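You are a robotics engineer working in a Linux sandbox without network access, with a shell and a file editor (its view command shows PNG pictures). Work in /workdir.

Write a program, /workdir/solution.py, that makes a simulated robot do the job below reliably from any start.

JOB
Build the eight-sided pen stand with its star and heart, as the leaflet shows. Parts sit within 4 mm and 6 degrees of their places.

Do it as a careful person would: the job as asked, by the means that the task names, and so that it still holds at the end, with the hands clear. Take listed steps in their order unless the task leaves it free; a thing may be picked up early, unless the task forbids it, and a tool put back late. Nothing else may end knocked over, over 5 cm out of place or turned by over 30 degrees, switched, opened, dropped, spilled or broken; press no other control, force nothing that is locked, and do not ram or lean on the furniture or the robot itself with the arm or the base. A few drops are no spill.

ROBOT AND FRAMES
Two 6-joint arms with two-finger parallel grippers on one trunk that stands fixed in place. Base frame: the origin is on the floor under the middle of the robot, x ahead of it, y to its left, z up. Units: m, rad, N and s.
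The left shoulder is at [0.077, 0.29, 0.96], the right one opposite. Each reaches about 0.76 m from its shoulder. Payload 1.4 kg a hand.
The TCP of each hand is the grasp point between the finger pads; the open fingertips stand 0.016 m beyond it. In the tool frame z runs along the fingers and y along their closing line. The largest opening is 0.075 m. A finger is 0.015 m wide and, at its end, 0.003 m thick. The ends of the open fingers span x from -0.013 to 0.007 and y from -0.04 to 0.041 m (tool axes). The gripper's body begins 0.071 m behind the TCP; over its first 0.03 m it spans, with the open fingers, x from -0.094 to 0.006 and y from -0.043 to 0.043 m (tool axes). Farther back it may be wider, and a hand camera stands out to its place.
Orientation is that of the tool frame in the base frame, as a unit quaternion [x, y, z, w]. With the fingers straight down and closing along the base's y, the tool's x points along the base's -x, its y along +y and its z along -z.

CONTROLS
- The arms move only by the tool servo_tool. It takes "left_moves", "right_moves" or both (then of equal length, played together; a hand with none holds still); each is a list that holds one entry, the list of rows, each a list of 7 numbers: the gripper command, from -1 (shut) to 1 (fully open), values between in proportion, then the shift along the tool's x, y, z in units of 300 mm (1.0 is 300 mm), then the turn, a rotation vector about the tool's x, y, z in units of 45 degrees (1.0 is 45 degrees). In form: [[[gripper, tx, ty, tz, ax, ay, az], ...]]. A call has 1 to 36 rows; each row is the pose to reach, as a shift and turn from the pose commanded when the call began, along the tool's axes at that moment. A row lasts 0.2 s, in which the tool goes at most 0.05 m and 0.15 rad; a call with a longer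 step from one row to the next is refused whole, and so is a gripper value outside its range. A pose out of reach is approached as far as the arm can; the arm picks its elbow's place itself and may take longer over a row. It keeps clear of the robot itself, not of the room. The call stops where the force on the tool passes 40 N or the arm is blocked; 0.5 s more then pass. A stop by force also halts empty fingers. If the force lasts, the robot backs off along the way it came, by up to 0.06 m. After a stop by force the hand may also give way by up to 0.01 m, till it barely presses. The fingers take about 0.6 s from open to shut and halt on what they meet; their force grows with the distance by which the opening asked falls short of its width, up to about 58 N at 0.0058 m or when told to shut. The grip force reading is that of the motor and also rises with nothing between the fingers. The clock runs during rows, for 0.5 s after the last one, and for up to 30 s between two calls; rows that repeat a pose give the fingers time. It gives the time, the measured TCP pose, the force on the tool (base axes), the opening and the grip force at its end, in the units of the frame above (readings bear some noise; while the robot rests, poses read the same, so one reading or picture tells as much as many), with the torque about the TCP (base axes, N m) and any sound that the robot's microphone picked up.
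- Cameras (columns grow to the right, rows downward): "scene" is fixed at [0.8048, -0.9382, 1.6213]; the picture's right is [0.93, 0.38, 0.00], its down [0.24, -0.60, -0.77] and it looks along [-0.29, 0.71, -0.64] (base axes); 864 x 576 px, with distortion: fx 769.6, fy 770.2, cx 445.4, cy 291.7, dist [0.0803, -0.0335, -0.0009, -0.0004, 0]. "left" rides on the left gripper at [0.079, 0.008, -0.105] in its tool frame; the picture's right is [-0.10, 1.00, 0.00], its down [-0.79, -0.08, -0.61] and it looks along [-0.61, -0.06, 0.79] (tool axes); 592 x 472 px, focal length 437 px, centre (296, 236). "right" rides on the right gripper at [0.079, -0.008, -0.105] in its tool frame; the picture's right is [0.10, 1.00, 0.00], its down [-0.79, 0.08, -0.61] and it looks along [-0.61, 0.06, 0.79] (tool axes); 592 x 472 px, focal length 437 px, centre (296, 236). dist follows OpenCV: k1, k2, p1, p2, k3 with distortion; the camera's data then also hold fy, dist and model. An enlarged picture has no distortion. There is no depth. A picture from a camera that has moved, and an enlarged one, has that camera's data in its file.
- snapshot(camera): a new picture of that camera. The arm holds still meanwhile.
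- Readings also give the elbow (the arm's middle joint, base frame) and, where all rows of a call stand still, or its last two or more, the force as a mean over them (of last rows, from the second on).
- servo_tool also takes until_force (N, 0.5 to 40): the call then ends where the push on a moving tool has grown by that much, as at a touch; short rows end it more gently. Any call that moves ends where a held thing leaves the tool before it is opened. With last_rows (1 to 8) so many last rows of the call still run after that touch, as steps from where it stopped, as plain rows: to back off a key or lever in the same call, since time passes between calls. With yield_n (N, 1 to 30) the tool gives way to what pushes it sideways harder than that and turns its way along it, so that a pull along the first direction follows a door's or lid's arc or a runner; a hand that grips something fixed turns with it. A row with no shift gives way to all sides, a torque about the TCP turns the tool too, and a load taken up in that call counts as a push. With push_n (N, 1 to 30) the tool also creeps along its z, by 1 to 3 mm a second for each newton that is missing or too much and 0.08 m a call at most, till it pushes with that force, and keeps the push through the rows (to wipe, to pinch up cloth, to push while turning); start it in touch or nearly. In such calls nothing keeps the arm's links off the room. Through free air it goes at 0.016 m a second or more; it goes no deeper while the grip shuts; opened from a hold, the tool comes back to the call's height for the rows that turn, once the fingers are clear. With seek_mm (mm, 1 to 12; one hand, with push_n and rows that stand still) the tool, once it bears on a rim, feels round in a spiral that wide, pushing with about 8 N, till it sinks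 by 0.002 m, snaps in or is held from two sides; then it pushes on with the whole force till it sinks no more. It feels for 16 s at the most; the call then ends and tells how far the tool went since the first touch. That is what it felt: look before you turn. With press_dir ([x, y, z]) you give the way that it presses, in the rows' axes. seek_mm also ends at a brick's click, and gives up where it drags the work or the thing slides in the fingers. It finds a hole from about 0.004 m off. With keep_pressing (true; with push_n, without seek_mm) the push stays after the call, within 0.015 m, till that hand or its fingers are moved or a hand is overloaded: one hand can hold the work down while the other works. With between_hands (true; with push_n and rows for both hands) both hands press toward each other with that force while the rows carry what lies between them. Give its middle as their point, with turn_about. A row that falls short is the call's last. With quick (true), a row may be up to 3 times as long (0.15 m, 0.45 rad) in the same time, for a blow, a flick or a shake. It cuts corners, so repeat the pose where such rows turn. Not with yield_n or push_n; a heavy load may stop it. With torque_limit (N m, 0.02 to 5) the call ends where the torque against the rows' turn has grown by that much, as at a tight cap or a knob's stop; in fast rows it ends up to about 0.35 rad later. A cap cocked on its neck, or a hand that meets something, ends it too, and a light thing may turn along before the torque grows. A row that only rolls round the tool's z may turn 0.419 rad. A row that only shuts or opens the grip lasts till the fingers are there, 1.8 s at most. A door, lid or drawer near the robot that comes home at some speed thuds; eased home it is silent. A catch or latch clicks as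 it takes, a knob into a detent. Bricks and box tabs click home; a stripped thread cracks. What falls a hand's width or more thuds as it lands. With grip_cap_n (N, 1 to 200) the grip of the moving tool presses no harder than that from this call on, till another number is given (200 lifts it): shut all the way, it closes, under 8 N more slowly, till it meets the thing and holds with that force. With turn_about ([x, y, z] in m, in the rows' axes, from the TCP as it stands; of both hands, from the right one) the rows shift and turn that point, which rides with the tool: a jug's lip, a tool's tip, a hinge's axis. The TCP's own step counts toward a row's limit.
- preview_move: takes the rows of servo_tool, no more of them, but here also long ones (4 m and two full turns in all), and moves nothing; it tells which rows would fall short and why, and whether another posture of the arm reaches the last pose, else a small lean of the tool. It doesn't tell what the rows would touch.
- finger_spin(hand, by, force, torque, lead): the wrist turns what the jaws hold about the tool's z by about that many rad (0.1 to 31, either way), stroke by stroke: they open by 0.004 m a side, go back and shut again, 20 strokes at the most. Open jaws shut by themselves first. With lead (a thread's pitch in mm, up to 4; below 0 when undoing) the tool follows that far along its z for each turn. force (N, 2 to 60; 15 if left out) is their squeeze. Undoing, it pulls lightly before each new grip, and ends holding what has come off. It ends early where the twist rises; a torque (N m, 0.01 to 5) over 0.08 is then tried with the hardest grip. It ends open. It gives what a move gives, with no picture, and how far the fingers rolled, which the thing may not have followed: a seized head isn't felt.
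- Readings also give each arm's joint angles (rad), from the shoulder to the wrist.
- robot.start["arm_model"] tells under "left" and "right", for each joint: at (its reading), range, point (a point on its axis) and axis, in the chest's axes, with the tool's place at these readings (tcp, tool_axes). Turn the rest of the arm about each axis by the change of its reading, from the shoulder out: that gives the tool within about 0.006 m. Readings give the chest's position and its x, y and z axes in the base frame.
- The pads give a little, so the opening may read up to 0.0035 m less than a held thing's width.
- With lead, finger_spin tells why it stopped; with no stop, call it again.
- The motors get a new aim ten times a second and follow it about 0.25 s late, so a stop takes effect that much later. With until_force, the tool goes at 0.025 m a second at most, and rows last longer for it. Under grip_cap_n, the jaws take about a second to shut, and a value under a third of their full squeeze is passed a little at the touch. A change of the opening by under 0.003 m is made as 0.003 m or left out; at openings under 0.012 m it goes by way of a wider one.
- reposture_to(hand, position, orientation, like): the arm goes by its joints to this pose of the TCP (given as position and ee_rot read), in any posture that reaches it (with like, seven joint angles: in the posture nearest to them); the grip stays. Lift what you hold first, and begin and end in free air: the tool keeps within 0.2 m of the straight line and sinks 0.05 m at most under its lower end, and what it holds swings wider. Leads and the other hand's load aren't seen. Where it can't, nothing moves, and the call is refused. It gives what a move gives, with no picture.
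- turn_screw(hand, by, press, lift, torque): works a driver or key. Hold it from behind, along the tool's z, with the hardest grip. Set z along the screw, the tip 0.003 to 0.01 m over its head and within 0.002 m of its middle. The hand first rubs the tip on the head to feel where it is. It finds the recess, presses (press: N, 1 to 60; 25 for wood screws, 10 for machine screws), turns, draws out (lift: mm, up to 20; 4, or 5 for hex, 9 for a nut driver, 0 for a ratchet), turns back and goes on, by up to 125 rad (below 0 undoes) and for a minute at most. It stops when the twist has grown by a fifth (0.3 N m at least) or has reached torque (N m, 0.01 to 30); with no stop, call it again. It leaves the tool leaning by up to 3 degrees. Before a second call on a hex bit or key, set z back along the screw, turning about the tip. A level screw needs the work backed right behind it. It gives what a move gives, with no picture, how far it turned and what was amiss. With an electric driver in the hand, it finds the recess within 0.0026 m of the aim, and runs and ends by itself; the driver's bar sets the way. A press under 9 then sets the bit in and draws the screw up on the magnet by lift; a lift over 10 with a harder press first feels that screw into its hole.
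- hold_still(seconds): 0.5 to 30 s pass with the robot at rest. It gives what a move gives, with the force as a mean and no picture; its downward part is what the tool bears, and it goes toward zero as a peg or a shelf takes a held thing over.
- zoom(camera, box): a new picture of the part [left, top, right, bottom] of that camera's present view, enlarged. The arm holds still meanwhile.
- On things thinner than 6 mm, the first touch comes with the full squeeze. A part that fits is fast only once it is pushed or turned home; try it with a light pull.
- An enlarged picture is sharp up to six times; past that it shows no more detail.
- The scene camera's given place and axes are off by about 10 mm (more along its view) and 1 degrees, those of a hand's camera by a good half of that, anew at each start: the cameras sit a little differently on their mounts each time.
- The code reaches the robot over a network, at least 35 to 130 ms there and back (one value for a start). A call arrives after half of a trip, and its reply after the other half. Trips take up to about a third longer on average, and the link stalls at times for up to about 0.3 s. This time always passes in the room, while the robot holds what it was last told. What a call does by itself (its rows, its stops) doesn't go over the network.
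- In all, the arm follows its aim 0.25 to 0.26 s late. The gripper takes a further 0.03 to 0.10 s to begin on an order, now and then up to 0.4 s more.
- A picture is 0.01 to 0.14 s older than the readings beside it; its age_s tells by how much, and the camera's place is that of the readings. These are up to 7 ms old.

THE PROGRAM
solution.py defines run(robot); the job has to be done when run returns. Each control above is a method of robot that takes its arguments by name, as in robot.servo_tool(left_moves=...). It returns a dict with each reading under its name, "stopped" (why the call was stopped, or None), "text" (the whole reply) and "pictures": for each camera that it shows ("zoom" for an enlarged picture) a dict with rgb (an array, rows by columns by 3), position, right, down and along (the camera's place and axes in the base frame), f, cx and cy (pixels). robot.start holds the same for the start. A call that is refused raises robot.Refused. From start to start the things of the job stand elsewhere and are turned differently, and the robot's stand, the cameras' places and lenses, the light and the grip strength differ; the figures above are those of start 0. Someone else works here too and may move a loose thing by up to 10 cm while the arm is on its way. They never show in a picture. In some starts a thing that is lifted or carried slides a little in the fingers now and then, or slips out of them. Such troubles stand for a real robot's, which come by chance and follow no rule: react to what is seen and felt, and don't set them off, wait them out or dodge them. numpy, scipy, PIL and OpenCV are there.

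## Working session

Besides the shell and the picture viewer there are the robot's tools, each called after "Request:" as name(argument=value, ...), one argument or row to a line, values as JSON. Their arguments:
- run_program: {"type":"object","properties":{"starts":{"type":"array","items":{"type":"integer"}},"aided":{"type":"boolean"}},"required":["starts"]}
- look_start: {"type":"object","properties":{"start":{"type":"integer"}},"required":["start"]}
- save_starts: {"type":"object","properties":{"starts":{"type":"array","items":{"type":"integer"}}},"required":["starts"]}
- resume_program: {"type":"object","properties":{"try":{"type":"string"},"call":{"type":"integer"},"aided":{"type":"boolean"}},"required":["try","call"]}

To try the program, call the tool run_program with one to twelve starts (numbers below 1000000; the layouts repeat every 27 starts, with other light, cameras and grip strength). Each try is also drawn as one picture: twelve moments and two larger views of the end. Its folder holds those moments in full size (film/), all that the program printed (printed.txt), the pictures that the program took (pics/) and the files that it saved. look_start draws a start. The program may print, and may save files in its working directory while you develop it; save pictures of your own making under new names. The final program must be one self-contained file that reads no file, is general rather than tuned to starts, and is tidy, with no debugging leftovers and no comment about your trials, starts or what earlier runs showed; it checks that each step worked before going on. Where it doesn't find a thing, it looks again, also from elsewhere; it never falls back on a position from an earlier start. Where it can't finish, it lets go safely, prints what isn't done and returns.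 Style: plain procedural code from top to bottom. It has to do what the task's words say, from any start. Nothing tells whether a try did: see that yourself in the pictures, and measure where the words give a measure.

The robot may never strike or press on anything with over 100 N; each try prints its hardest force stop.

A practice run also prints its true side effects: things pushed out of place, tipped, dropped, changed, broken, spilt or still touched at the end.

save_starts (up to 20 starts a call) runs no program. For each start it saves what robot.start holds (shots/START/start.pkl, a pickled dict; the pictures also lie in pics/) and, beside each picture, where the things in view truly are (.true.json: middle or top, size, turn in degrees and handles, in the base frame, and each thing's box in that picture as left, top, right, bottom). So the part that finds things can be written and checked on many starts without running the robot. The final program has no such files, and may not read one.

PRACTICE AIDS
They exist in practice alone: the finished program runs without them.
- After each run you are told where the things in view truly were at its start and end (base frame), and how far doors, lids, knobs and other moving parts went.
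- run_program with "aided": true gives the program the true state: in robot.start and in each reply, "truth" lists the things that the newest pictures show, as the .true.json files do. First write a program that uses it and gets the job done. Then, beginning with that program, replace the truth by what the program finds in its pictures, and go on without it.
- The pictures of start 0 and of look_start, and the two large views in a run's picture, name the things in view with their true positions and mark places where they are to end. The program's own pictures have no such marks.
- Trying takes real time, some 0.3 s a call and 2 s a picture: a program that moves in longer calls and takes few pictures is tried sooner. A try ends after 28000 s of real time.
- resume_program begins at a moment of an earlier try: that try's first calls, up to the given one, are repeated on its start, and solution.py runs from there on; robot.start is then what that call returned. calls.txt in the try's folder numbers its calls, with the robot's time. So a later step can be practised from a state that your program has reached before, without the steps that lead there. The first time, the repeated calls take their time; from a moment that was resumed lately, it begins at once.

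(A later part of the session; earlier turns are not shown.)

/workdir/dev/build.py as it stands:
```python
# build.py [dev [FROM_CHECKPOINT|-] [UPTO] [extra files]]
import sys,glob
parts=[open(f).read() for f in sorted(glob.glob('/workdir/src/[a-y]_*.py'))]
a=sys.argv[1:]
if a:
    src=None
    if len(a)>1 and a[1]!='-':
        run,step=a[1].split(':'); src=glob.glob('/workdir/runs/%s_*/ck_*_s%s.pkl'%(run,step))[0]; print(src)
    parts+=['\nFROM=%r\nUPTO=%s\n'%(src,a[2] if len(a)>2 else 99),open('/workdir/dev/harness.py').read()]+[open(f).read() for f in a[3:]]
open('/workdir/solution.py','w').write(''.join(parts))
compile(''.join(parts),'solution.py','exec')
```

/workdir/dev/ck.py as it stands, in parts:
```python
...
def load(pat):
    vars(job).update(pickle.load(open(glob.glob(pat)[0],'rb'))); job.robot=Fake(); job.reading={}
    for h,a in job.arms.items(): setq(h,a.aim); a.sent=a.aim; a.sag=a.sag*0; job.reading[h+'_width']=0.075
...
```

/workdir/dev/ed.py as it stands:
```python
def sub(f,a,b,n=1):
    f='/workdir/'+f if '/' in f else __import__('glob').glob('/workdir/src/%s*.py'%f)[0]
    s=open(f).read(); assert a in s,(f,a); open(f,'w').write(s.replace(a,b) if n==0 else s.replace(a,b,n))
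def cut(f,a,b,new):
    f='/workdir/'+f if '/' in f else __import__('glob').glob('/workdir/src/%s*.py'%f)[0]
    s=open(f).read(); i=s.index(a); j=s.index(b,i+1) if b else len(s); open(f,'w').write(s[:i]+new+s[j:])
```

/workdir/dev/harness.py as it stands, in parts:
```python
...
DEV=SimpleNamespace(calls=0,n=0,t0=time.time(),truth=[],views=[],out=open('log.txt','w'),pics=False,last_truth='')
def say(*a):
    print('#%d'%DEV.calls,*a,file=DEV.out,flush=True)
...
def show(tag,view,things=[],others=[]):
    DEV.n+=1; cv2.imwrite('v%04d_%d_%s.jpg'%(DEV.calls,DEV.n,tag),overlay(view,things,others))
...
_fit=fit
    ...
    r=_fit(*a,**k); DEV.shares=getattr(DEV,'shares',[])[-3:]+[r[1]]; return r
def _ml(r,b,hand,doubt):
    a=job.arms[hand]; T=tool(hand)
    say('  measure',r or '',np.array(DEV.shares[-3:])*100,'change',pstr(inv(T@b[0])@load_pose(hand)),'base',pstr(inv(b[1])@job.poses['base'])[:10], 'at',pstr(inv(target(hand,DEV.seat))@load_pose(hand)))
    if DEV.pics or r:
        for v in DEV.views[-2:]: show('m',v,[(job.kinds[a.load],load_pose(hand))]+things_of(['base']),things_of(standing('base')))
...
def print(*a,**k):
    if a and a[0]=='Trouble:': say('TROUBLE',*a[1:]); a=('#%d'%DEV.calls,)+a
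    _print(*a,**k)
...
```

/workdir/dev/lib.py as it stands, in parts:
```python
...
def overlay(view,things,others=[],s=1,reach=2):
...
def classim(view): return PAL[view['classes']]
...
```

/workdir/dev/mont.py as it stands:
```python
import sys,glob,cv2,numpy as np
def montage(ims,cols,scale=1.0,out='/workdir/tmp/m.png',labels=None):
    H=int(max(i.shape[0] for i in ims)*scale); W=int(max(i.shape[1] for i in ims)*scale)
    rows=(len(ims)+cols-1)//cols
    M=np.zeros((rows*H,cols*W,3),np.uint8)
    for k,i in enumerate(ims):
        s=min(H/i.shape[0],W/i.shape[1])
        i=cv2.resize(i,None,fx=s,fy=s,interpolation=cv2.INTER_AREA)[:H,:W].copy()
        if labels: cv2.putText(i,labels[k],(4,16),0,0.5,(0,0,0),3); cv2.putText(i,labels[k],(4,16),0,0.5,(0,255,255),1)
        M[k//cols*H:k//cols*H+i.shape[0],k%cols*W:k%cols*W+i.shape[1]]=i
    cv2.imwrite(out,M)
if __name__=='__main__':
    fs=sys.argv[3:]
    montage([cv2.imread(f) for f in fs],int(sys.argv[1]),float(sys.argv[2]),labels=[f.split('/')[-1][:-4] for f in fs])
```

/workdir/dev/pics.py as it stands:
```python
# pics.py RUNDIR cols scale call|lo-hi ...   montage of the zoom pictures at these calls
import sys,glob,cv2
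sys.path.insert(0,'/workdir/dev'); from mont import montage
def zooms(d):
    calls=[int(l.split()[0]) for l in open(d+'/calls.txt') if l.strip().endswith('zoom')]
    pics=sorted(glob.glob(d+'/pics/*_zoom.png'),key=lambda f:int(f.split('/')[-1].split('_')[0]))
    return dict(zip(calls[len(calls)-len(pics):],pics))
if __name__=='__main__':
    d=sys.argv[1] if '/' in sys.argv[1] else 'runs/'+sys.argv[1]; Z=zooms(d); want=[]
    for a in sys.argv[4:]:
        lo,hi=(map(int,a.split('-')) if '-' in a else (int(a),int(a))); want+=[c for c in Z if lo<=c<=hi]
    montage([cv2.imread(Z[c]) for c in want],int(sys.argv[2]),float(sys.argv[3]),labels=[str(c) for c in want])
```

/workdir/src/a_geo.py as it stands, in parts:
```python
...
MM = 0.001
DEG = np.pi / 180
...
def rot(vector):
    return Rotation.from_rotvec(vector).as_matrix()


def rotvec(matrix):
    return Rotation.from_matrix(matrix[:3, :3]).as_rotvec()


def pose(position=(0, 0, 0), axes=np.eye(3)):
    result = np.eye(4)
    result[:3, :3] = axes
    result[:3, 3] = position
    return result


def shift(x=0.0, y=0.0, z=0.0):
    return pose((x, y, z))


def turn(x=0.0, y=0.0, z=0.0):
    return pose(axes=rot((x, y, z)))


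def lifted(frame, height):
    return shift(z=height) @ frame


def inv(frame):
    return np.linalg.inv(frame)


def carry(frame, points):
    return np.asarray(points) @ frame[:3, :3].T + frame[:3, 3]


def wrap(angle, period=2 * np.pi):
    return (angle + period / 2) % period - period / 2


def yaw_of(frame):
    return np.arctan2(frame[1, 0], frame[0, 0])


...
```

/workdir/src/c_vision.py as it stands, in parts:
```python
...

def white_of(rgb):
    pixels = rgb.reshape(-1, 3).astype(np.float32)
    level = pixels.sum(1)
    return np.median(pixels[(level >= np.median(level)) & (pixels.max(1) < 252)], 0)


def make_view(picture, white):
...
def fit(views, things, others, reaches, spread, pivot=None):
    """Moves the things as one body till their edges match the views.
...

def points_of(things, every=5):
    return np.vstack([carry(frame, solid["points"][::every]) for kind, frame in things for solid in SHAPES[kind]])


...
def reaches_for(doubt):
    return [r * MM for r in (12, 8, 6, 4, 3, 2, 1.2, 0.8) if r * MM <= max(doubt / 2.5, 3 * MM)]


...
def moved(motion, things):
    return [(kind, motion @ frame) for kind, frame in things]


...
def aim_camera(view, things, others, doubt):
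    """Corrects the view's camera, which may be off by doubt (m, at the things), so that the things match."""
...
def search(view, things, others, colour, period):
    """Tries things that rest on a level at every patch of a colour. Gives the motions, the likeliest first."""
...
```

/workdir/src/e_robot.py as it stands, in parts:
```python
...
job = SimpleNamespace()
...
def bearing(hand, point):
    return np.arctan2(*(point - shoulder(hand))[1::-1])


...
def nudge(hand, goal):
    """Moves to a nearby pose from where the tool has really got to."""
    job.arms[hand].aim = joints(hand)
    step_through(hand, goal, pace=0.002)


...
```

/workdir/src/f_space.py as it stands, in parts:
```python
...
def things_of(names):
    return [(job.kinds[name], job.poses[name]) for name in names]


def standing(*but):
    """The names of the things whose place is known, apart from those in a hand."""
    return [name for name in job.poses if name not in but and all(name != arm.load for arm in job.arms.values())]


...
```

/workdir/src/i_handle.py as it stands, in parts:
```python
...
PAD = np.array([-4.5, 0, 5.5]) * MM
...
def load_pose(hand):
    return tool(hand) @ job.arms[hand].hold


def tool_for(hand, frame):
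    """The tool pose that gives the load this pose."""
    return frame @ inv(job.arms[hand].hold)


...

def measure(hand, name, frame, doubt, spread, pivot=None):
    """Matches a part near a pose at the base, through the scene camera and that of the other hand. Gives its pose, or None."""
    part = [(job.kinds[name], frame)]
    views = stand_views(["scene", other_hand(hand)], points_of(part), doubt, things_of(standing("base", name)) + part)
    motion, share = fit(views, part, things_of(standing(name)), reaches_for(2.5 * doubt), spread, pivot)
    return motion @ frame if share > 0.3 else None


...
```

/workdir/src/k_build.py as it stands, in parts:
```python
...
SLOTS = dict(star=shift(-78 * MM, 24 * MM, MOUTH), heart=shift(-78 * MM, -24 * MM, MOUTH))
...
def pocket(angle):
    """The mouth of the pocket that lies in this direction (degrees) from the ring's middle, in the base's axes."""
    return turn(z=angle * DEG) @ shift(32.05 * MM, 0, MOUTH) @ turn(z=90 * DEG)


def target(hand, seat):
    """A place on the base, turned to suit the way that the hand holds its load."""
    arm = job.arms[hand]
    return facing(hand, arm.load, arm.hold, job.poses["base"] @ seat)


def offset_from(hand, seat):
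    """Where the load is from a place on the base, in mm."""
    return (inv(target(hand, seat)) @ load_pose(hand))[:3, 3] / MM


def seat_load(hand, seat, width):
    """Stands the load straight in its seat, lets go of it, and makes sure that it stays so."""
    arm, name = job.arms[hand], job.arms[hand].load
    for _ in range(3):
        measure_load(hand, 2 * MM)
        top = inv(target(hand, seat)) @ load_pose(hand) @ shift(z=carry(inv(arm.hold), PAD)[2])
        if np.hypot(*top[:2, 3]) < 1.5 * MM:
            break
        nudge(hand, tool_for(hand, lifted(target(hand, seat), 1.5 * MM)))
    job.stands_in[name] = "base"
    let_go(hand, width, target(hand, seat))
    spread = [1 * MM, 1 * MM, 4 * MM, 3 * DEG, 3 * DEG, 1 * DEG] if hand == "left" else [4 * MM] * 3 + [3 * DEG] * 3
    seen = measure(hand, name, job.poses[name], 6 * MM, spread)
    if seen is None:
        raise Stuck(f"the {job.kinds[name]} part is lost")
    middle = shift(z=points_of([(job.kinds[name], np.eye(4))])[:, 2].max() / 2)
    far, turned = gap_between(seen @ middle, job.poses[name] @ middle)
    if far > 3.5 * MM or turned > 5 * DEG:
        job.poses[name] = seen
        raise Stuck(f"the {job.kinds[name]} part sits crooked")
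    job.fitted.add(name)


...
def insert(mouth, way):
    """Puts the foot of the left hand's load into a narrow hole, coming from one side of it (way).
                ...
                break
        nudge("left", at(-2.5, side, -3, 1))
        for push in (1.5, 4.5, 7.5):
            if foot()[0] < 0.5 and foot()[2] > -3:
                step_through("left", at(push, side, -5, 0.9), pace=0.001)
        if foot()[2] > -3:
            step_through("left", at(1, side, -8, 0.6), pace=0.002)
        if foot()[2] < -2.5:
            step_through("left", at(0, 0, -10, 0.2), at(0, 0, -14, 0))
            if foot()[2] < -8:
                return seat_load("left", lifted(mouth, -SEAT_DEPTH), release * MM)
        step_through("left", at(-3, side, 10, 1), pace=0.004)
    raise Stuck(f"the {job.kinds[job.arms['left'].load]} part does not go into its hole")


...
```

View /workdir/tmp/m.png

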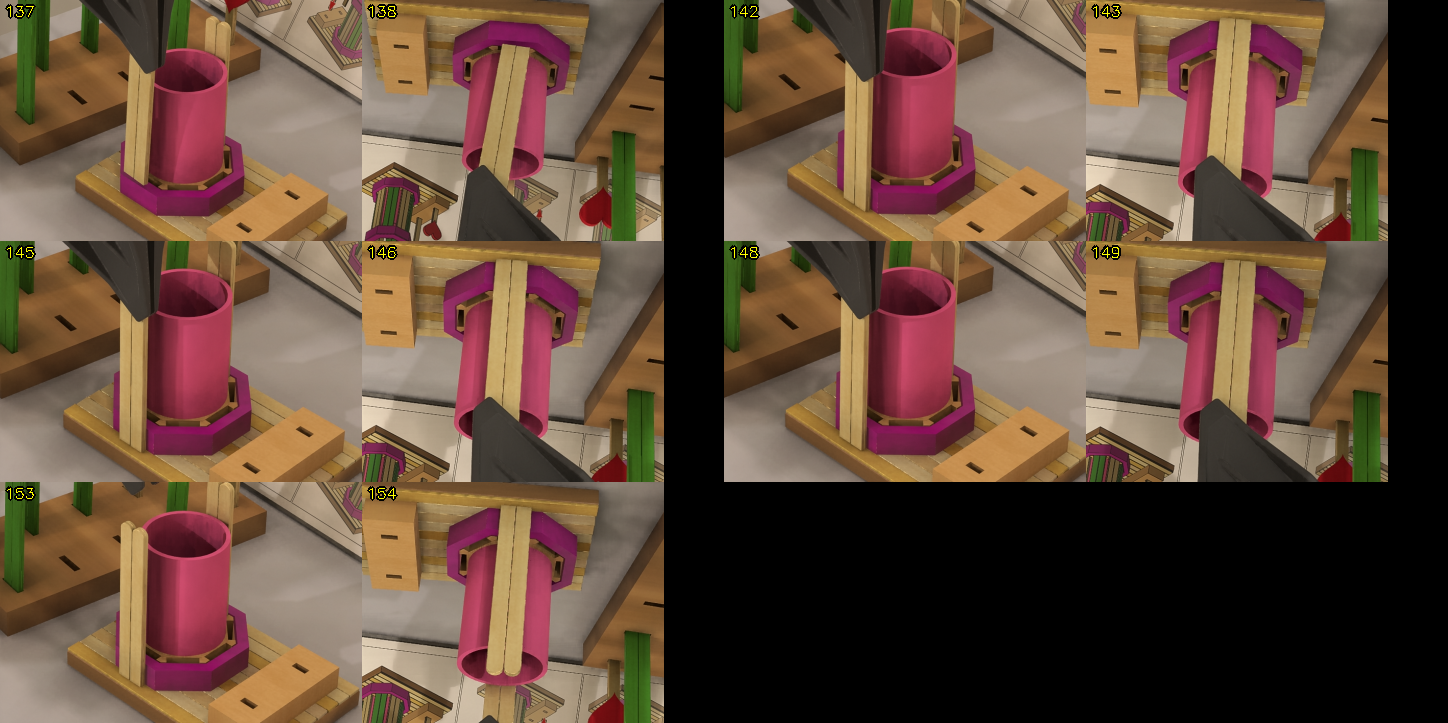

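```bash
cd /workdir && cat > dev/replay.py <<'E'
exec(open('dev/lib.py').read())
from pics import zooms
import re
def load_ck(d,step):
    vars(job).update(pickle.load(open(glob.glob(f'{d}/ck_*_s{step}.pkl')[0],'rb')))
def load_view(d,n,camera):
    f=zooms(d)[n]; p=json.load(open(f[:-3]+'json')); p['rgb']=cv2.imread(f)[...,::-1]
    v=make_view(p,job.lenses[camera]['white'])
    if camera=='scene': v['camera']=job.scene_camera.copy()
    return v
def pstr(F): return '(%.1f %.1f %.1f | %.1f %.1f %.1f)'%(*(F[:3,3]*1000),*(rotvec(F)/DEG))
E
cat > tmp/c.py <<'E'
exec(open('dev/replay.py').read())
d='runs/023_start6'; load_ck(d,4)
name='stave 2'; tgt=job.poses['base']@pocket(-90-job.turns[0]-180)
if abs(wrap(yaw_of(tgt)-bearing('left',tgt[:3,3])))>np.pi/2: tgt=tgt@turn(z=np.pi)
F=tgt@pose(np.array([-10.1,-17.3,17.1])*MM,rot(np.array([2,5.2,.6])*DEG)); part=[('plain',F)]
vs=[load_view(d,133,'scene'),load_view(d,134,'right')]
oth=things_of(standing_:=[n for n in job.poses if n!=name])
print(aim_camera(vs[1],things_of(['base']),[t for t in oth if t[0]!='base'],0.03),aim_camera(vs[1],things_of(['base']),[t for t in oth if t[0]!='base'],0.008))
ims=[overlay(v,part,oth) for v in vs]+[classim(v) for v in vs]
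spread=[0.008]*3+[0.016,0.008/0.06,0.016]
for dx in (-7,0,7):
  for dy in (-18,-12,-6,0,6):
    G=F@shift(dx*MM,dy*MM); t0=time.time()
    m,s=fit(vs,[('plain',G)],oth,reaches_for(0.02),spread,G@shift(z=0.107))
    print(dx,dy,pstr(inv(F)@m@G),'%.2f'%s,['%.2f'%fit([v],[('plain',m@G)],oth,[0.0008],[1e-6]*6)[1] for v in vs],'%.2fs'%(time.time()-t0))
montage(ims,2,0.8)
E
python3 tmp/c.py
```

```text
0.9174311926605505 0.923963133640553
-7 -18 (-0.7 -23.8 6.2 | -0.3 0.0 -0.0) 0.69 ['0.40', '0.56'] 0.05s
-7 -12 (-0.5 -10.1 -3.7 | -0.2 0.0 -0.5) 0.98 ['0.97', '0.98'] 0.05s
-7 -6 (-0.5 -10.1 -3.8 | -0.2 0.0 -0.5) 0.98 ['0.97', '0.97'] 0.05s
-7 0 (-0.5 -10.1 -3.7 | -0.2 0.0 -0.5) 0.98 ['0.97', '0.97'] 0.05s
-7 6 (-0.5 -10.1 -3.7 | -0.2 0.0 -0.5) 0.98 ['0.97', '0.98'] 0.05s
0 -18 (-0.5 -10.1 -3.7 | -0.2 0.0 -0.5) 0.98 ['0.97', '0.98'] 0.05s
0 -12 (-0.5 -10.1 -3.7 | -0.2 0.0 -0.5) 0.98 ['0.97', '0.98'] 0.05s
0 -6 (-0.5 -10.1 -3.7 | -0.2 0.1 -0.5) 0.98 ['0.97', '0.97'] 0.05s
0 0 (-0.5 -10.1 -3.7 | -0.2 0.0 -0.5) 0.98 ['0.97', '0.97'] 0.05s
0 6 (0.2 4.7 2.6 | 0.1 -0.1 0.1) 0.68 ['0.27', '0.89'] 0.05s
7 -18 (-0.5 -10.1 -3.7 | -0.2 0.0 -0.5) 0.98 ['0.97', '0.97'] 0.05s
7 -12 (-0.5 -10.1 -3.7 | -0.2 0.1 -0.5) 0.98 ['0.97', '0.98'] 0.05s
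7 -6 (-0.5 -10.1 -3.7 | -0.2 0.1 -0.5) 0.98 ['0.97', '0.97'] 0.05s
7 0 (-0.0 -0.1 0.3 | -0.1 0.0 0.1) 0.61 ['0.33', '0.87'] 0.05s
7 6 (0.0 9.5 -0.5 | 0.0 0.4 0.0) 0.63 ['0.27', '0.64'] 0.05s
```

View /workdir/tmp/m.png

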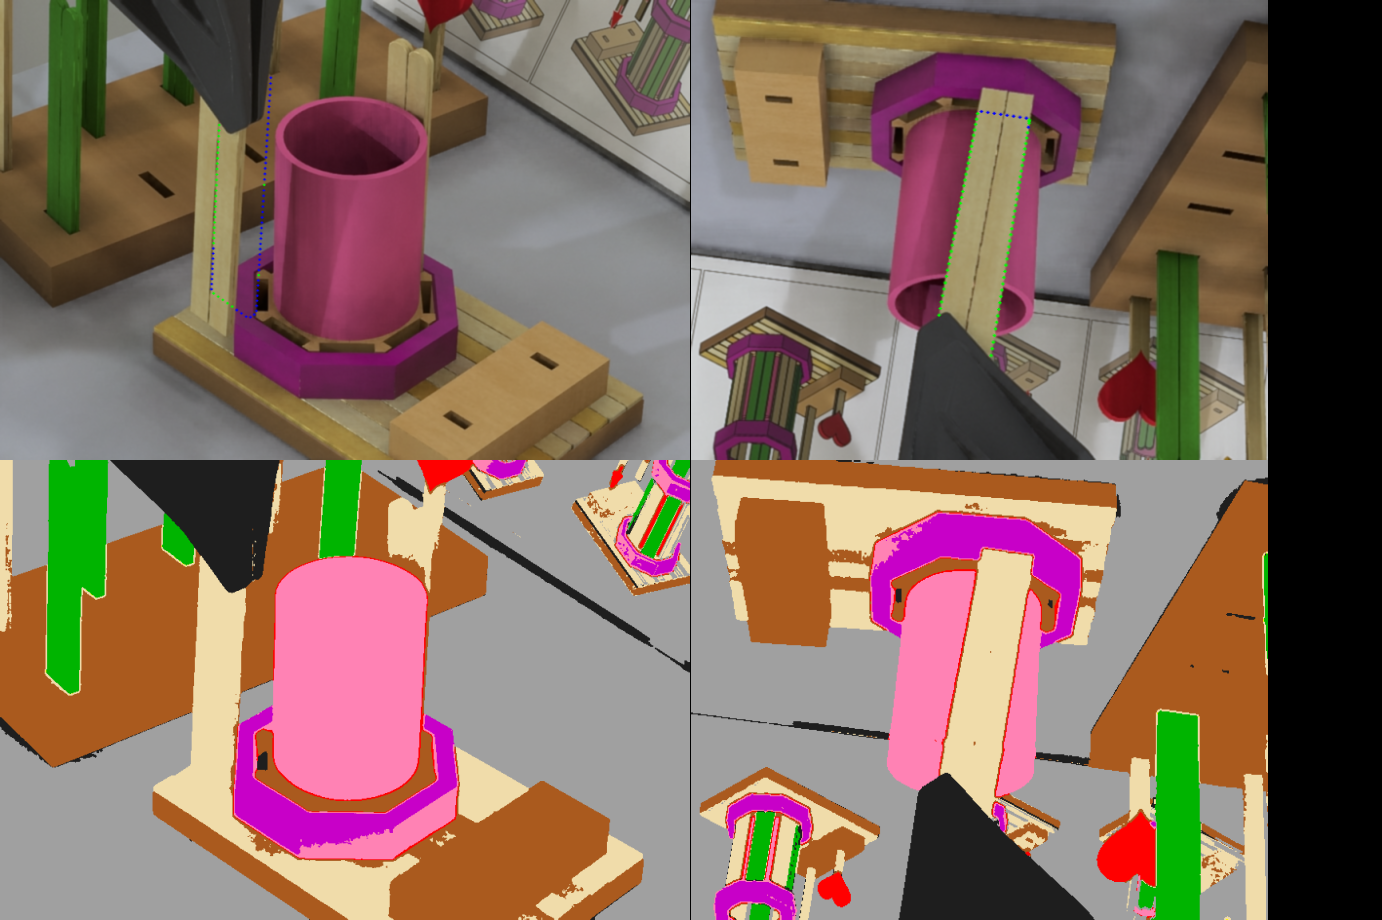

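```bash
cd /workdir && grep -E "TRUTH|=====" runs/023_start12/log.txt | cut -c1-260 | tail -22 | grep -B1 -E "a17[5-9]|a180|a-17" | cut -c1-30,100-260 | tail -16; awk '/===== 11/,/===== 12/' runs/023_start12/log.txt | cut -c1-175 | uniq
```

```text
#246 TRUTH cali r1 a-106 z30 tst r47 a178 z14 t0
#246 ===== 7 stave 5 is in 469
#289 TRUTH cali r1 a156 z30 t0t r32 a91 z14 t0, plst r37 a177 z14 t11
#289 ===== 8 stave 6 is in 542
#317 TRUTH cali r1 a-85 z30 t0t r32 a91 z14 t0, plst r37 a178 z14 t13, grst r32 a135 z14 t0
#317 ===== 9 stave 7 is in 592
#389 TRUTH cali r2 a168 z30 t0 r33 a-44 z14 t3, plst r34 a92 z14 t3, plst r38 a178 z14 t12, grst r32 a135 z14 t0
#389 ===== 10 stave 8 is in 74
#417 TRUTH cali r0 a-6 z30 t0,r33 a-44 z14 t3, plst r34 a92 z14 t3, grst r32 a-134 z14 t0, plst r37 a178 z14 t13, grst r32 a135 z14 t0
#417 ===== 11 the rim is on 79
#453 TRUTH cali r0 a-6 z30 t0,31 a-89 z14 t1, grst r31 a-45 z14 t1, plst r32 a91 z14 t0, grst r31 a-135 z14 t1, plst r37 a178 z14 t13, grst r33 a136 z14 t1
#453 ===== 12 the star is in 8
#480 TRUTH cali r1 a165 z30 t0 r31 a45 z14 t0, plst r30 a-91 z14 t1, grst r31 a-45 z14 t1, plst r32 a91 z14 t0, grst r31 a-135 z14 t1, plst r37 a178 z14 t13, grst r33 a136 z14 t1
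#480 ===== 13 the heart is in 
#524 TRUTH cali r1 a165 z30 t0lst r31 a0 z14 t0, grst r31 a45 z14 t0, plst r30 a-91 z14 t1, grst r31 a-45 z14 t1, plst r32 a91 z14 t0, grst r31 a-135 z14 t1, plst r37 a178 z14 t13, grst r33 a
#530 TRUTH cali r1 a165 z30 t0lst r31 a0 z14 t0, grst r31 a45 z14 t0, plst r30 a-91 z14 t1, grst r31 a-45 z14 t1, plst r32 a91 z14 t0, grst r31 a-135 z14 t1, plst r37 a178 z14 t13, grst r33 a
#417 ===== 11 the rim is on 793s
#420   refit base True 0.88 (0.0 -0.1 -0.0 | 0.0 0.0 -0.1)
#421   refit rim True 0.99 (-0.0 0.0 0.0 | 0.0 -0.0 -0.0)
#426   refit rim True 0.96 (0.1 -0.0 0.0 | -0.0 -0.0 -0.2)
#429   pinch rim  tilt 45 off -19 width 0.0126 (1.1 -0.3 -0.0 | 0.1 0.3 -0.1)
#433   measure  [86.3 79.3 91.8] change (-2.9 -1.5 0.2 | -0.8 -0.8 0.7) base (0.0 -0.0  at (-4.8 0.1 36.0 | -0.4 -0.2 0.4)
#437   measure  [86.5 79.6 83. ] change (1.4 1.3 0.2 | -0.2 -0.0 0.1) base (-0.0 0.0  at (-1.0 2.5 16.0 | 0.3 0.6 0.0)
#437     offset [-1.   2.5 16. ] F [-0.7 -0.2 -0.9]
#441   measure  [85.7 80.2 82.1] change (0.1 -0.2 0.2 | -0.1 -0.1 0.1) base (0.0 0.0 - at (0.3 0.3 20.4 | -0.1 -0.2 0.2)
#441     offset [ 0.3  0.3 20.4] F [-1.   0.1 -0.7]
#442     offset [ 1.6 -1.2  6.5] F [ 0.6 -0.5  1.4]
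#445   measure  [87.  78.4 86.8] change (0.7 0.6 0.3 | -0.0 0.0 0.1) base (0.0 -0.1  at (1.2 -0.6 -0.3 | -0.4 -0.4 -0.0)
#445     offset [ 1.2 -0.6 -0.3] F [2.4 0.7 1.7]
#447   measure  [87.  78.3 88. ] change (-0.0 -0.1 0.0 | -0.2 -0.1 0.1) base (-0.1 0.1  at (1.2 -0.8 -0.2 | -0.6 -0.5 0.1)
#451   confirm rim [86.5 80.7 89.2] (1.2 1.1 -0.3 | -0.3 0.2 2.0)
#453 TRUTH cali r0 a-6 z30 t0, eiri r2 a93 z117 t0, plst r31 a0 z14 t0, grst r31 a45 z14 t0, plst r31 a-89 z14 t1, grst r31 a-45 z14 t1, plst r32 a91 z14 t0, grst r31 a-135 z1
#453 ===== 12 the star is in 868s
```

```bash
cd /workdir && awk '/===== 13/,/#640/' runs/023_start19/log.txt | cut -c1-175 | uniq | head -48
```

```text
#501 ===== 13 the heart is in 937s
#502   refit base True 0.95 (0.0 -0.0 -0.0 | 0.0 0.0 -0.0)
#503   refit holder True 0.93 (-0.3 -0.0 -0.0 | -0.0 -0.0 0.2)
#508   refit holder True 0.97 (-0.0 0.0 0.0 | -0.0 0.0 -0.0)
#510   pinch heart  tilt 70 off -17 width 0.0043 (2.8 -0.3 -0.6 | -0.1 0.5 -0.2)
#515   measure  [93.9 88.6 52.7] change (-6.2 3.0 -6.3 | 0.1 0.8 -0.0) base (-0.0 0.1  at (-2.4 -16.0 12.1 | 2.3 -8.9 -0.1)
#519   measure  [95.  92.4 53.6] change (0.6 -0.0 0.4 | 0.0 -0.0 -0.0) base (0.0 -0.0  at (2.5 -0.9 9.7 | 1.7 -10.1 0.1)
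#519     offset [ 2.5 -0.9  9.7] F [ 0.7 -4.2 -1.4]
#522   measure  [94.2 93.3 58. ] change (-0.0 -0.1 0.3 | 0.0 0.1 -0.0) base (-0.0 -0.0 at (2.0 1.1 7.7 | 1.9 -10.0 0.2)
#522     offset [2.  1.1 7.7] F [ 1.2 -4.1 -0.8]
#523     offset [ 2.4 -0.7 -0.2] F [-2.1  3.1  0.8]
#524     offset [-2.6 -1.4 -3.4] F [ 1.2 -1.  -2.5]
#525     offset [ 1.8 -3.7 -4.9] F [-1.3  2.1 -0.4]
#530   measure  [94.5 93.  56.9] change (1.5 0.8 0.5 | 0.0 -0.2 -0.0) base (0.0 -0.0  at (3.7 -0.7 11.0 | 1.6 -10.4 -0.0)
#530     offset [ 3.7 -0.7 11. ] F [ 2.2 -3.  -0.3]
#533   measure  [94.9 94.  60.9] change (-0.8 -0.3 0.4 | -0.0 0.1 -0.0) base (-0.0 -0.0 at (2.5 1.3 7.9 | 2.1 -9.8 0.2)
#533     offset [2.5 1.3 7.9] F [-0.9  2.6  0.6]
#536   measure  [94.5 94.8 56.9] change (0.1 -0.3 -0.1 | -0.0 0.0 -0.0) base (0.0 0.0 - at (3.7 -1.6 10.8 | 1.4 -10.2 0.1)
#536     offset [ 3.7 -1.6 10.8] F [-0.3  1.   1. ]
#537     offset [ 1.4 -2.1 -0.3] F [-0.4  0.3  2.1]
#538     offset [-1.9 -1.6 -2.8] F [ 1.  -0.3 -0.4]
#539     offset [-1.6 -3.  -3.2] F [-0.3  0.9 -0.9]
#540     offset [ 1.6 -4.3 -4.4] F [-1.1  0.7  0.1]
#545   measure  [94.2 95.  57.2] change (0.0 0.1 0.1 | 0.0 -0.0 -0.0) base (0.0 -0.0  at (3.1 0.2 9.5 | 1.5 -10.2 0.2)
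#545     offset [3.1 0.2 9.5] F [ 0.5 -2.   0.7]
#548   measure  [94.2 94.3 56.6] change (0.2 -0.7 -0.1 | -0.0 -0.9 0.0) base (0.0 -0.0  at (2.4 4.4 6.5 | 3.0 -10.7 0.0)
#548     offset [2.4 4.4 6.5] F [ 1.3 -2.2 -1.5]
#551   measure  [94.2 93.8 59.9] change (0.1 0.3 -0.8 | -0.0 -0.2 -0.0) base (-0.0 -0.0 at (2.8 2.7 7.4 | 2.1 -10.1 0.4)
#551     offset [2.8 2.7 7.4] F [ 0.1  0.2 -1.2]
#552     offset [ 2.8 -0.3 -0.5] F [-1.   2.7  1.6]
#553     offset [-2.5  0.4 -3.8] F [-1.3  3.7 -0.6]
#554     offset [ 0.7 -2.8 -5.5] F [-1.6  3.1  0.1]
#559   measure  [94.  93.4 58. ] change (-0.1 0.4 0.8 | 0.0 0.9 -0.0) base (0.0 0.0 0 at (2.3 -0.5 10.6 | 1.6 -9.4 0.2)
#559     offset [ 2.3 -0.5 10.6] F [-0.3 -0.5  1. ]
#560     offset [ 1.5 -2.2  0.5] F [ 0.3 -1.1  1.3]
#561     offset [-1.6 -0.6 -2.5] F [ 0.7 -0.8 -1.4]
#562     offset [-1.5 -2.5 -3.4] F [ 0.1  1.  -1.4]
#563     offset [ 1.2 -4.2 -4.3] F [ 0.2  0.4 -1.1]
#568   measure  [94.2 92.1 57.7] change (-0.2 -0.5 0.3 | 0.0 0.2 -0.0) base (0.0 0.0 - at (3.1 0.9 9.8 | 1.9 -9.7 0.1)
#568     offset [3.1 0.9 9.8] F [-1.  -1.7  0.7]
#569     offset [ 1.1 -0.9  0.8] F [-2.1  2.7  1.8]
#570     offset [-2.7 -1.8 -1.4] F [ 0.3  1.2 -0.9]
#571     offset [-1.2 -3.  -2.8] F [ 0.6  0.3 -1.4]
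#572     offset [ 1.6 -4.5 -4.2] F [-0.4 -1.1  1.1]
#577   measure  [93.7 92.5 59.9] change (0.0 0.1 -0.6 | 0.0 -0.1 -0.0) base (0.0 -0.0  at (3.0 3.6 6.8 | 2.0 -10.0 0.2)
#577     offset [3.  3.6 6.8] F [ 0.2 -1.5 -0.2]
#580   measure  [93.5 94.3 60.6] change (1.0 0.5 -0.4 | -0.0 -0.8 -0.0) base (0.0 -0.0  at (3.6 1.9 7.0 | 1.7 -10.8 -0.0)
#580     offset [3.6 1.9 7. ] F [ 1.4  1.  -1.2]
```

```bash
cd /workdir && cat > dev/shares.py <<'E'
import sys,re,glob,collections,numpy as np
for r in sorted(glob.glob('runs/%s_*'%sys.argv[1])):
    step=0; S=collections.defaultdict(list); first=[]; fresh=False
    for l in open(r+'/log.txt'):
        if '=====' in l: step=int(l.split()[2])
        if 'pinch' in l: fresh=True
        if '  measure' in l or 'confirm' in l:
            S[step].append(float(re.search(r'\[(.*?)\]',l).group(1).split()[-1]))
            if fresh and 'change' in l and step not in (2,11): first.append([float(x) for x in re.search(r'change \((.*?)\|',l).group(1).split()])
            fresh=False
    print(r[9:].ljust(8),' '.join('%d-%d'%(min(v),max(v)) for k,v in S.items()),'| first',np.abs(first).max(0) if first else '')
E
python3 dev/shares.py 023; for r in runs/023_*; do echo $r; grep -B1 -E "confirm (star|heart)" $r/log.txt | grep -v '^--' | sed -e 's/.*base.* at /   held /' -e 's/\[.*\]//' | paste - - | cut -c1-150; done
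```

```text
start0   93-96 77-87 81-98 75-90 91-98 50-89 84-97 66-96 88-97 85-93 87-92 90-97 | first [4.4 4.8 4.4]
start11  96-97 65-97 93-98 78-98 86-97 60-86 81-98 43-96 80-98 86-93 43-98 79-98 | first [6.7 5.1 4.8]
start12  92-95 70-90 89-95 71-90 58-68 74-87 82-97 40-100 79-96 82-91 87-94 72-92 | first [7.9 7.7 3.5]
start13  94-98 49-93 89-95 70-91 93-96 79-98 83-96 80-89 89-96 91-94 90-93 95-96 | first [4.2 2.3 6.2]
start14  94-99 74-92 91-98 72-88 96-99 83-96 93-97 73-88 91-95 83-94 89-98 91-96 | first [2.6 2.1 4.9]
start15  96-98 58-85 88-97 63-79 87-97 79-98 85-97 51-94 89-98 87-94 91-97 87-98 | first [5.5 3.8 3.8]
start16  87-94 68-88 83-97 57-91 67-87 45-98 75-92 42-98 82-96 89-97 87-92 89-95 | first [3.9 3.8 2.3]
start17  95-98 81-92 88-98 78-91 88-97 72-96 84-96 68-96 84-97 81-92 82-92 91-98 | first [6.4 4.2 4.9]
start18  96-98 84-98 95-98 92-94 90-98 79-91 84-98 86-95 86-95 83-94 94-96 89-100 | first [2.8 4.2 6.7]
start19  92-94 59-93 61-84 67-95 68-81 47-88 71-91 40-100 78-94 89-95 88-94 42-63 | first [7.4 4.4 6.3]
start6   95-98 79-87 61-64 80-97 59-99 | first [7.  6.4 1.8]
start8   94-98 73-89 89-98 71-94 94-99 77-98 92-97 65-93 87-95 86-92 92-95 84-97 | first [6.4 3.  5.4]
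runs/023_start0
   held (-0.4 0.3 -11.2 | -0.1 0.3 0.2)	#441   confirm star  (0.1 -0.4 -0.5 | -0.1 0.3 -0.1)
   held (0.0 -0.5 -12.1 | -0.3 0.4 -0.1)	#469   confirm heart  (-0.0 0.2 -0.0 | -0.7 0.0 -0.1)
runs/023_start11
   held (-0.9 0.7 -12.6 | -0.0 0.3 0.2)	#575   confirm star  (-0.3 -0.7 -0.0 | -0.6 -0.0 -0.2)
   held (-1.4 0.5 -13.1 | 0.4 0.9 0.0)	#610   confirm heart  (-0.3 0.5 0.3 | 0.3 -0.1 -0.3)
runs/023_start12
   held (0.2 -1.1 -11.8 | -0.3 0.0 0.2)	#480   confirm star  (-0.3 -0.5 -0.2 | -0.3 -1.3 -0.3)
   held (-0.1 0.1 -12.6 | 0.0 -0.1 0.1)	#524   confirm heart  (-0.1 0.4 -0.0 | -0.0 0.2 -0.2)
runs/023_start13
   held (0.5 0.8 -12.7 | -0.1 0.1 0.2)	#465   confirm star  (0.2 0.5 -0.4 | -2.4 0.1 -0.2)
   held (-0.4 0.3 -13.6 | 0.3 0.2 -0.1)	#493   confirm heart  (-0.0 0.3 0.1 | 0.1 0.2 -0.2)
runs/023_start14
   held (-0.1 -0.3 -12.4 | -0.1 -0.1 -0.1)	#421   confirm star  (-0.6 -0.7 0.5 | 1.4 4.1 -0.3)
   held (-0.1 -0.7 -15.5 | -0.0 -0.0 0.2)	#465   confirm star  (-0.2 -0.5 0.3 | 2.8 2.7 -0.3)
   held (0.3 -0.7 -12.8 | 0.1 -0.4 -0.0)	#516   confirm star  (0.3 -0.7 0.3 | -0.1 -0.2 -0.3)
   held (-0.6 0.4 -15.5 | 0.2 -0.1 -0.1)	#551   confirm heart  (-0.0 0.3 0.5 | 2.5 0.1 0.0)
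runs/023_start15
   held (0.8 1.3 -11.9 | 0.4 -0.3 -0.1)	#488   confirm star  (0.1 0.2 -0.1 | -2.4 0.2 -0.3)
   held (0.4 1.0 -10.0 | 0.3 -0.3 0.0)	#515   confirm heart  (0.0 0.3 0.2 | 0.0 0.2 -0.1)
runs/023_start16
   held (0.6 -1.0 -11.7 | 0.0 -0.1 0.0)	#467   confirm star  (0.1 -0.7 -0.0 | 1.1 1.6 -0.3)
   held (-0.7 0.2 -12.0 | 0.2 0.5 0.1)	#495   confirm heart  (-0.3 0.3 0.4 | 0.1 0.1 -0.2)
runs/023_start17
   held (-0.6 0.7 -13.0 | 0.3 0.1 0.3)	#465   confirm star  (-0.5 0.6 -0.3 | -2.3 4.0 -0.1)
   held (-1.2 0.6 -13.1 | 0.1 0.6 -0.1)	#499   confirm star  (0.0 0.0 -0.2 | 0.9 -0.1 -0.3)
   held (-0.5 -0.0 -13.0 | -0.1 -0.3 0.2)	#536   confirm heart  (-0.1 0.3 0.2 | -0.0 0.1 -0.0)
runs/023_start18
   held (-0.7 0.8 -12.1 | 0.1 0.1 -0.1)	#444   confirm star  (-0.5 0.5 -0.1 | -2.2 -0.0 -0.3)
   held (-1.0 0.5 -10.0 | 0.3 0.5 0.2)	#470   confirm heart  (-0.5 0.4 0.5 | 0.4 -0.1 -0.1)
runs/023_start19
   held (0.0 -0.5 -13.1 | 0.1 -0.1 -0.1)	#467   confirm star  (0.3 -0.5 -0.1 | 2.6 0.0 -0.1)
   held (-0.5 0.3 -13.6 | 0.2 0.0 -0.2)	#501   confirm star  (-0.1 -0.6 0.1 | -0.2 -0.6 -0.3)
runs/023_start6
runs/023_start8
   held (-0.7 0.6 -12.7 | -0.0 0.3 -0.0)	#436   confirm star  (0.2 -0.5 -0.1 | -0.9 -0.2 -0.5)
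   held (-0.4 0.5 -13.1 | 0.3 0.6 -0.2)	#494   confirm heart  (-0.4 0.2 0.1 | -0.4 0.6 -0.1)
```

```bash
cd /workdir && cat > tmp/e.py <<'E'
import sys; sys.path.insert(0,'dev')
from ed import *
sub('c_','''def points_of(''','''def best_fit(views, things, others, doubt, spread, pivot):
    """As fit; where the match is poor, it is tried from places round about as well."""
    best = fit(views, things, others, reaches_for(2.5 * doubt), spread, pivot)
    for offset in NEIGHBOURS:
        if best[1] > 0.85:
            break
        step = pose(things[0][1][:3, :3] @ offset)
        motion, share = fit(views, moved(step, things), others, reaches_for(0.02), np.maximum(spread, WIDE), step @ pivot)
        if share > best[1] + 0.06:
            best = motion @ step, share
    return best


def points_of(''')
sub('c_','''

def white_of(''','''
NEIGHBOURS = sorted((np.array([x, y, z]) * MM for x in (-8, 0, 8) for y in (-14, -7, 0, 7, 14) for z in (-7, 0, 7)), key=np.linalg.norm)
WIDE = [6 * MM] * 3 + [1 * DEG, 6 * DEG, 1 * DEG]


def white_of(''')
sub('i_','''def measure(hand, name, frame, doubt, spread, pivot=None):''','''def measure(hand, name, frame, doubt, spread, pivot):''')
sub('i_','''    motion, share = fit(views, part, things_of(standing(name)), reaches_for(2.5 * doubt), spread, pivot)
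    return motion @ frame if share > 0.3 else None''','''    motion, share = best_fit(views, part, things_of(standing(name)), doubt, spread, pivot)
    return motion @ frame if share > 0.45 else None''')
sub('k_','''6 * MM, spread)
''','''6 * MM, spread, job.poses[name])
''')
sub('k_','''        top = inv(target(hand, seat)) @ load_pose(hand) @ shift(z=carry(inv(arm.hold), PAD)[2])
        if np.hypot(*top[:2, 3]) < 1.5 * MM:
            break
        nudge(hand, tool_for(hand, lifted(target(hand, seat), 1.5 * MM)))
''','''        top = inv(target(hand, seat)) @ load_pose(hand) @ shift(z=carry(inv(arm.hold), PAD)[2])
        if np.hypot(*top[:2, 3]) < 1.5 * MM and offset_from(hand, seat)[2] < 1.2:
            break
        nudge(hand, tool_for(hand, lifted(target(hand, seat), -0.5 * MM)))
''')
sub('k_','at(0, 0, -14, 0))','at(0, 0, -17, 0))')
# harness: report the best fit's share
sub('dev/harness.py','''def _ml(''','''_best_fit=best_fit
def best_fit(*a,**k):
    keep=DEV.shares[-2:]; first=_fit(a[0],a[1],a[2],reaches_for(2.5*a[3]),a[4],a[5]); r=_best_fit(*a,**k); DEV.shares=keep+[r[1]]
    if r[1]>first[1]+0.03: say('    restart %.2f -> %.2f'%(first[1],r[1]),pstr(inv(first[0]@a[1][0][1])@r[0]@a[1][0][1]))
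    if r[1]<0.7:
        for v in a[0]: show('low',v,moved(r[0],a[1]),a[2])
    return r
def _ml(''')
E
python3 tmp/e.py; sed -n 1,8p src/c_vision.py; python3 dev/build.py dev 2>&1; cat > tmp/c.py <<'E'
exec(open('dev/replay.py').read())
d='runs/023_start19'; load_ck(d,13)
name='heart'; tgt=job.poses['base']@SLOTS['heart']
if abs(wrap(yaw_of(tgt)-bearing('left',tgt[:3,3])))>np.pi/2: tgt=tgt@turn(z=np.pi)
oth=things_of([n for n in job.poses if n!=name]); ims=[]
for n,at in ((515,(-2.4,-16,12.1,2.3,-8.9,0)),(519,(2.5,-.9,9.7,1.7,-10.1,0))):
    F=tgt@pose(np.array(at[:3])*MM,rot(np.array(at[3:])*DEG)); part=[('heart',F)]
    vs=[load_view(d,n-1,'scene'),load_view(d,n,'right')]
    print(aim_camera(vs[1],things_of(['base']),[t for t in oth if t[0]!='base'],0.03),aim_camera(vs[1],things_of(['base']),[t for t in oth if t[0]!='base'],0.008))
    t0=time.time(); m,s=best_fit(vs,part,oth,0.003,[0.003]*3+[0.006,0.05,0.006],F@shift(z=0.066)); print(pstr(inv(F)@m@F),s,time.time()-t0)
    ims+=[overlay(v,part,oth) for v in vs]+[overlay(v,moved(m,part),oth) for v in vs]
montage(ims[4:],2,0.7)
E
python3 tmp/c.py
```

```text
# ---------------------------------------------------------------- matching shapes with pictures
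# A view holds a picture, its colour classes and its camera. A thing is a pair (kind, pose).
NEIGHBOURS = sorted((np.array([x, y, z]) * MM for x in (-8, 0, 8) for y in (-14, -7, 0, 7, 14) for z in (-7, 0, 7)), key=np.linalg.norm)
WIDE = [6 * MM] * 3 + [1 * DEG, 6 * DEG, 1 * DEG]


0.821256038647343 0.8532423208191127
(-3.7 -6.5 4.9 | -0.9 -0.4 0.1) 0.8671875 0.06361174583435059
0.8884297520661157 0.9067524115755627
(-3.6 -6.6 5.5 | -0.4 -0.3 0.1) 0.873015873015873 0.07182526588439941
```

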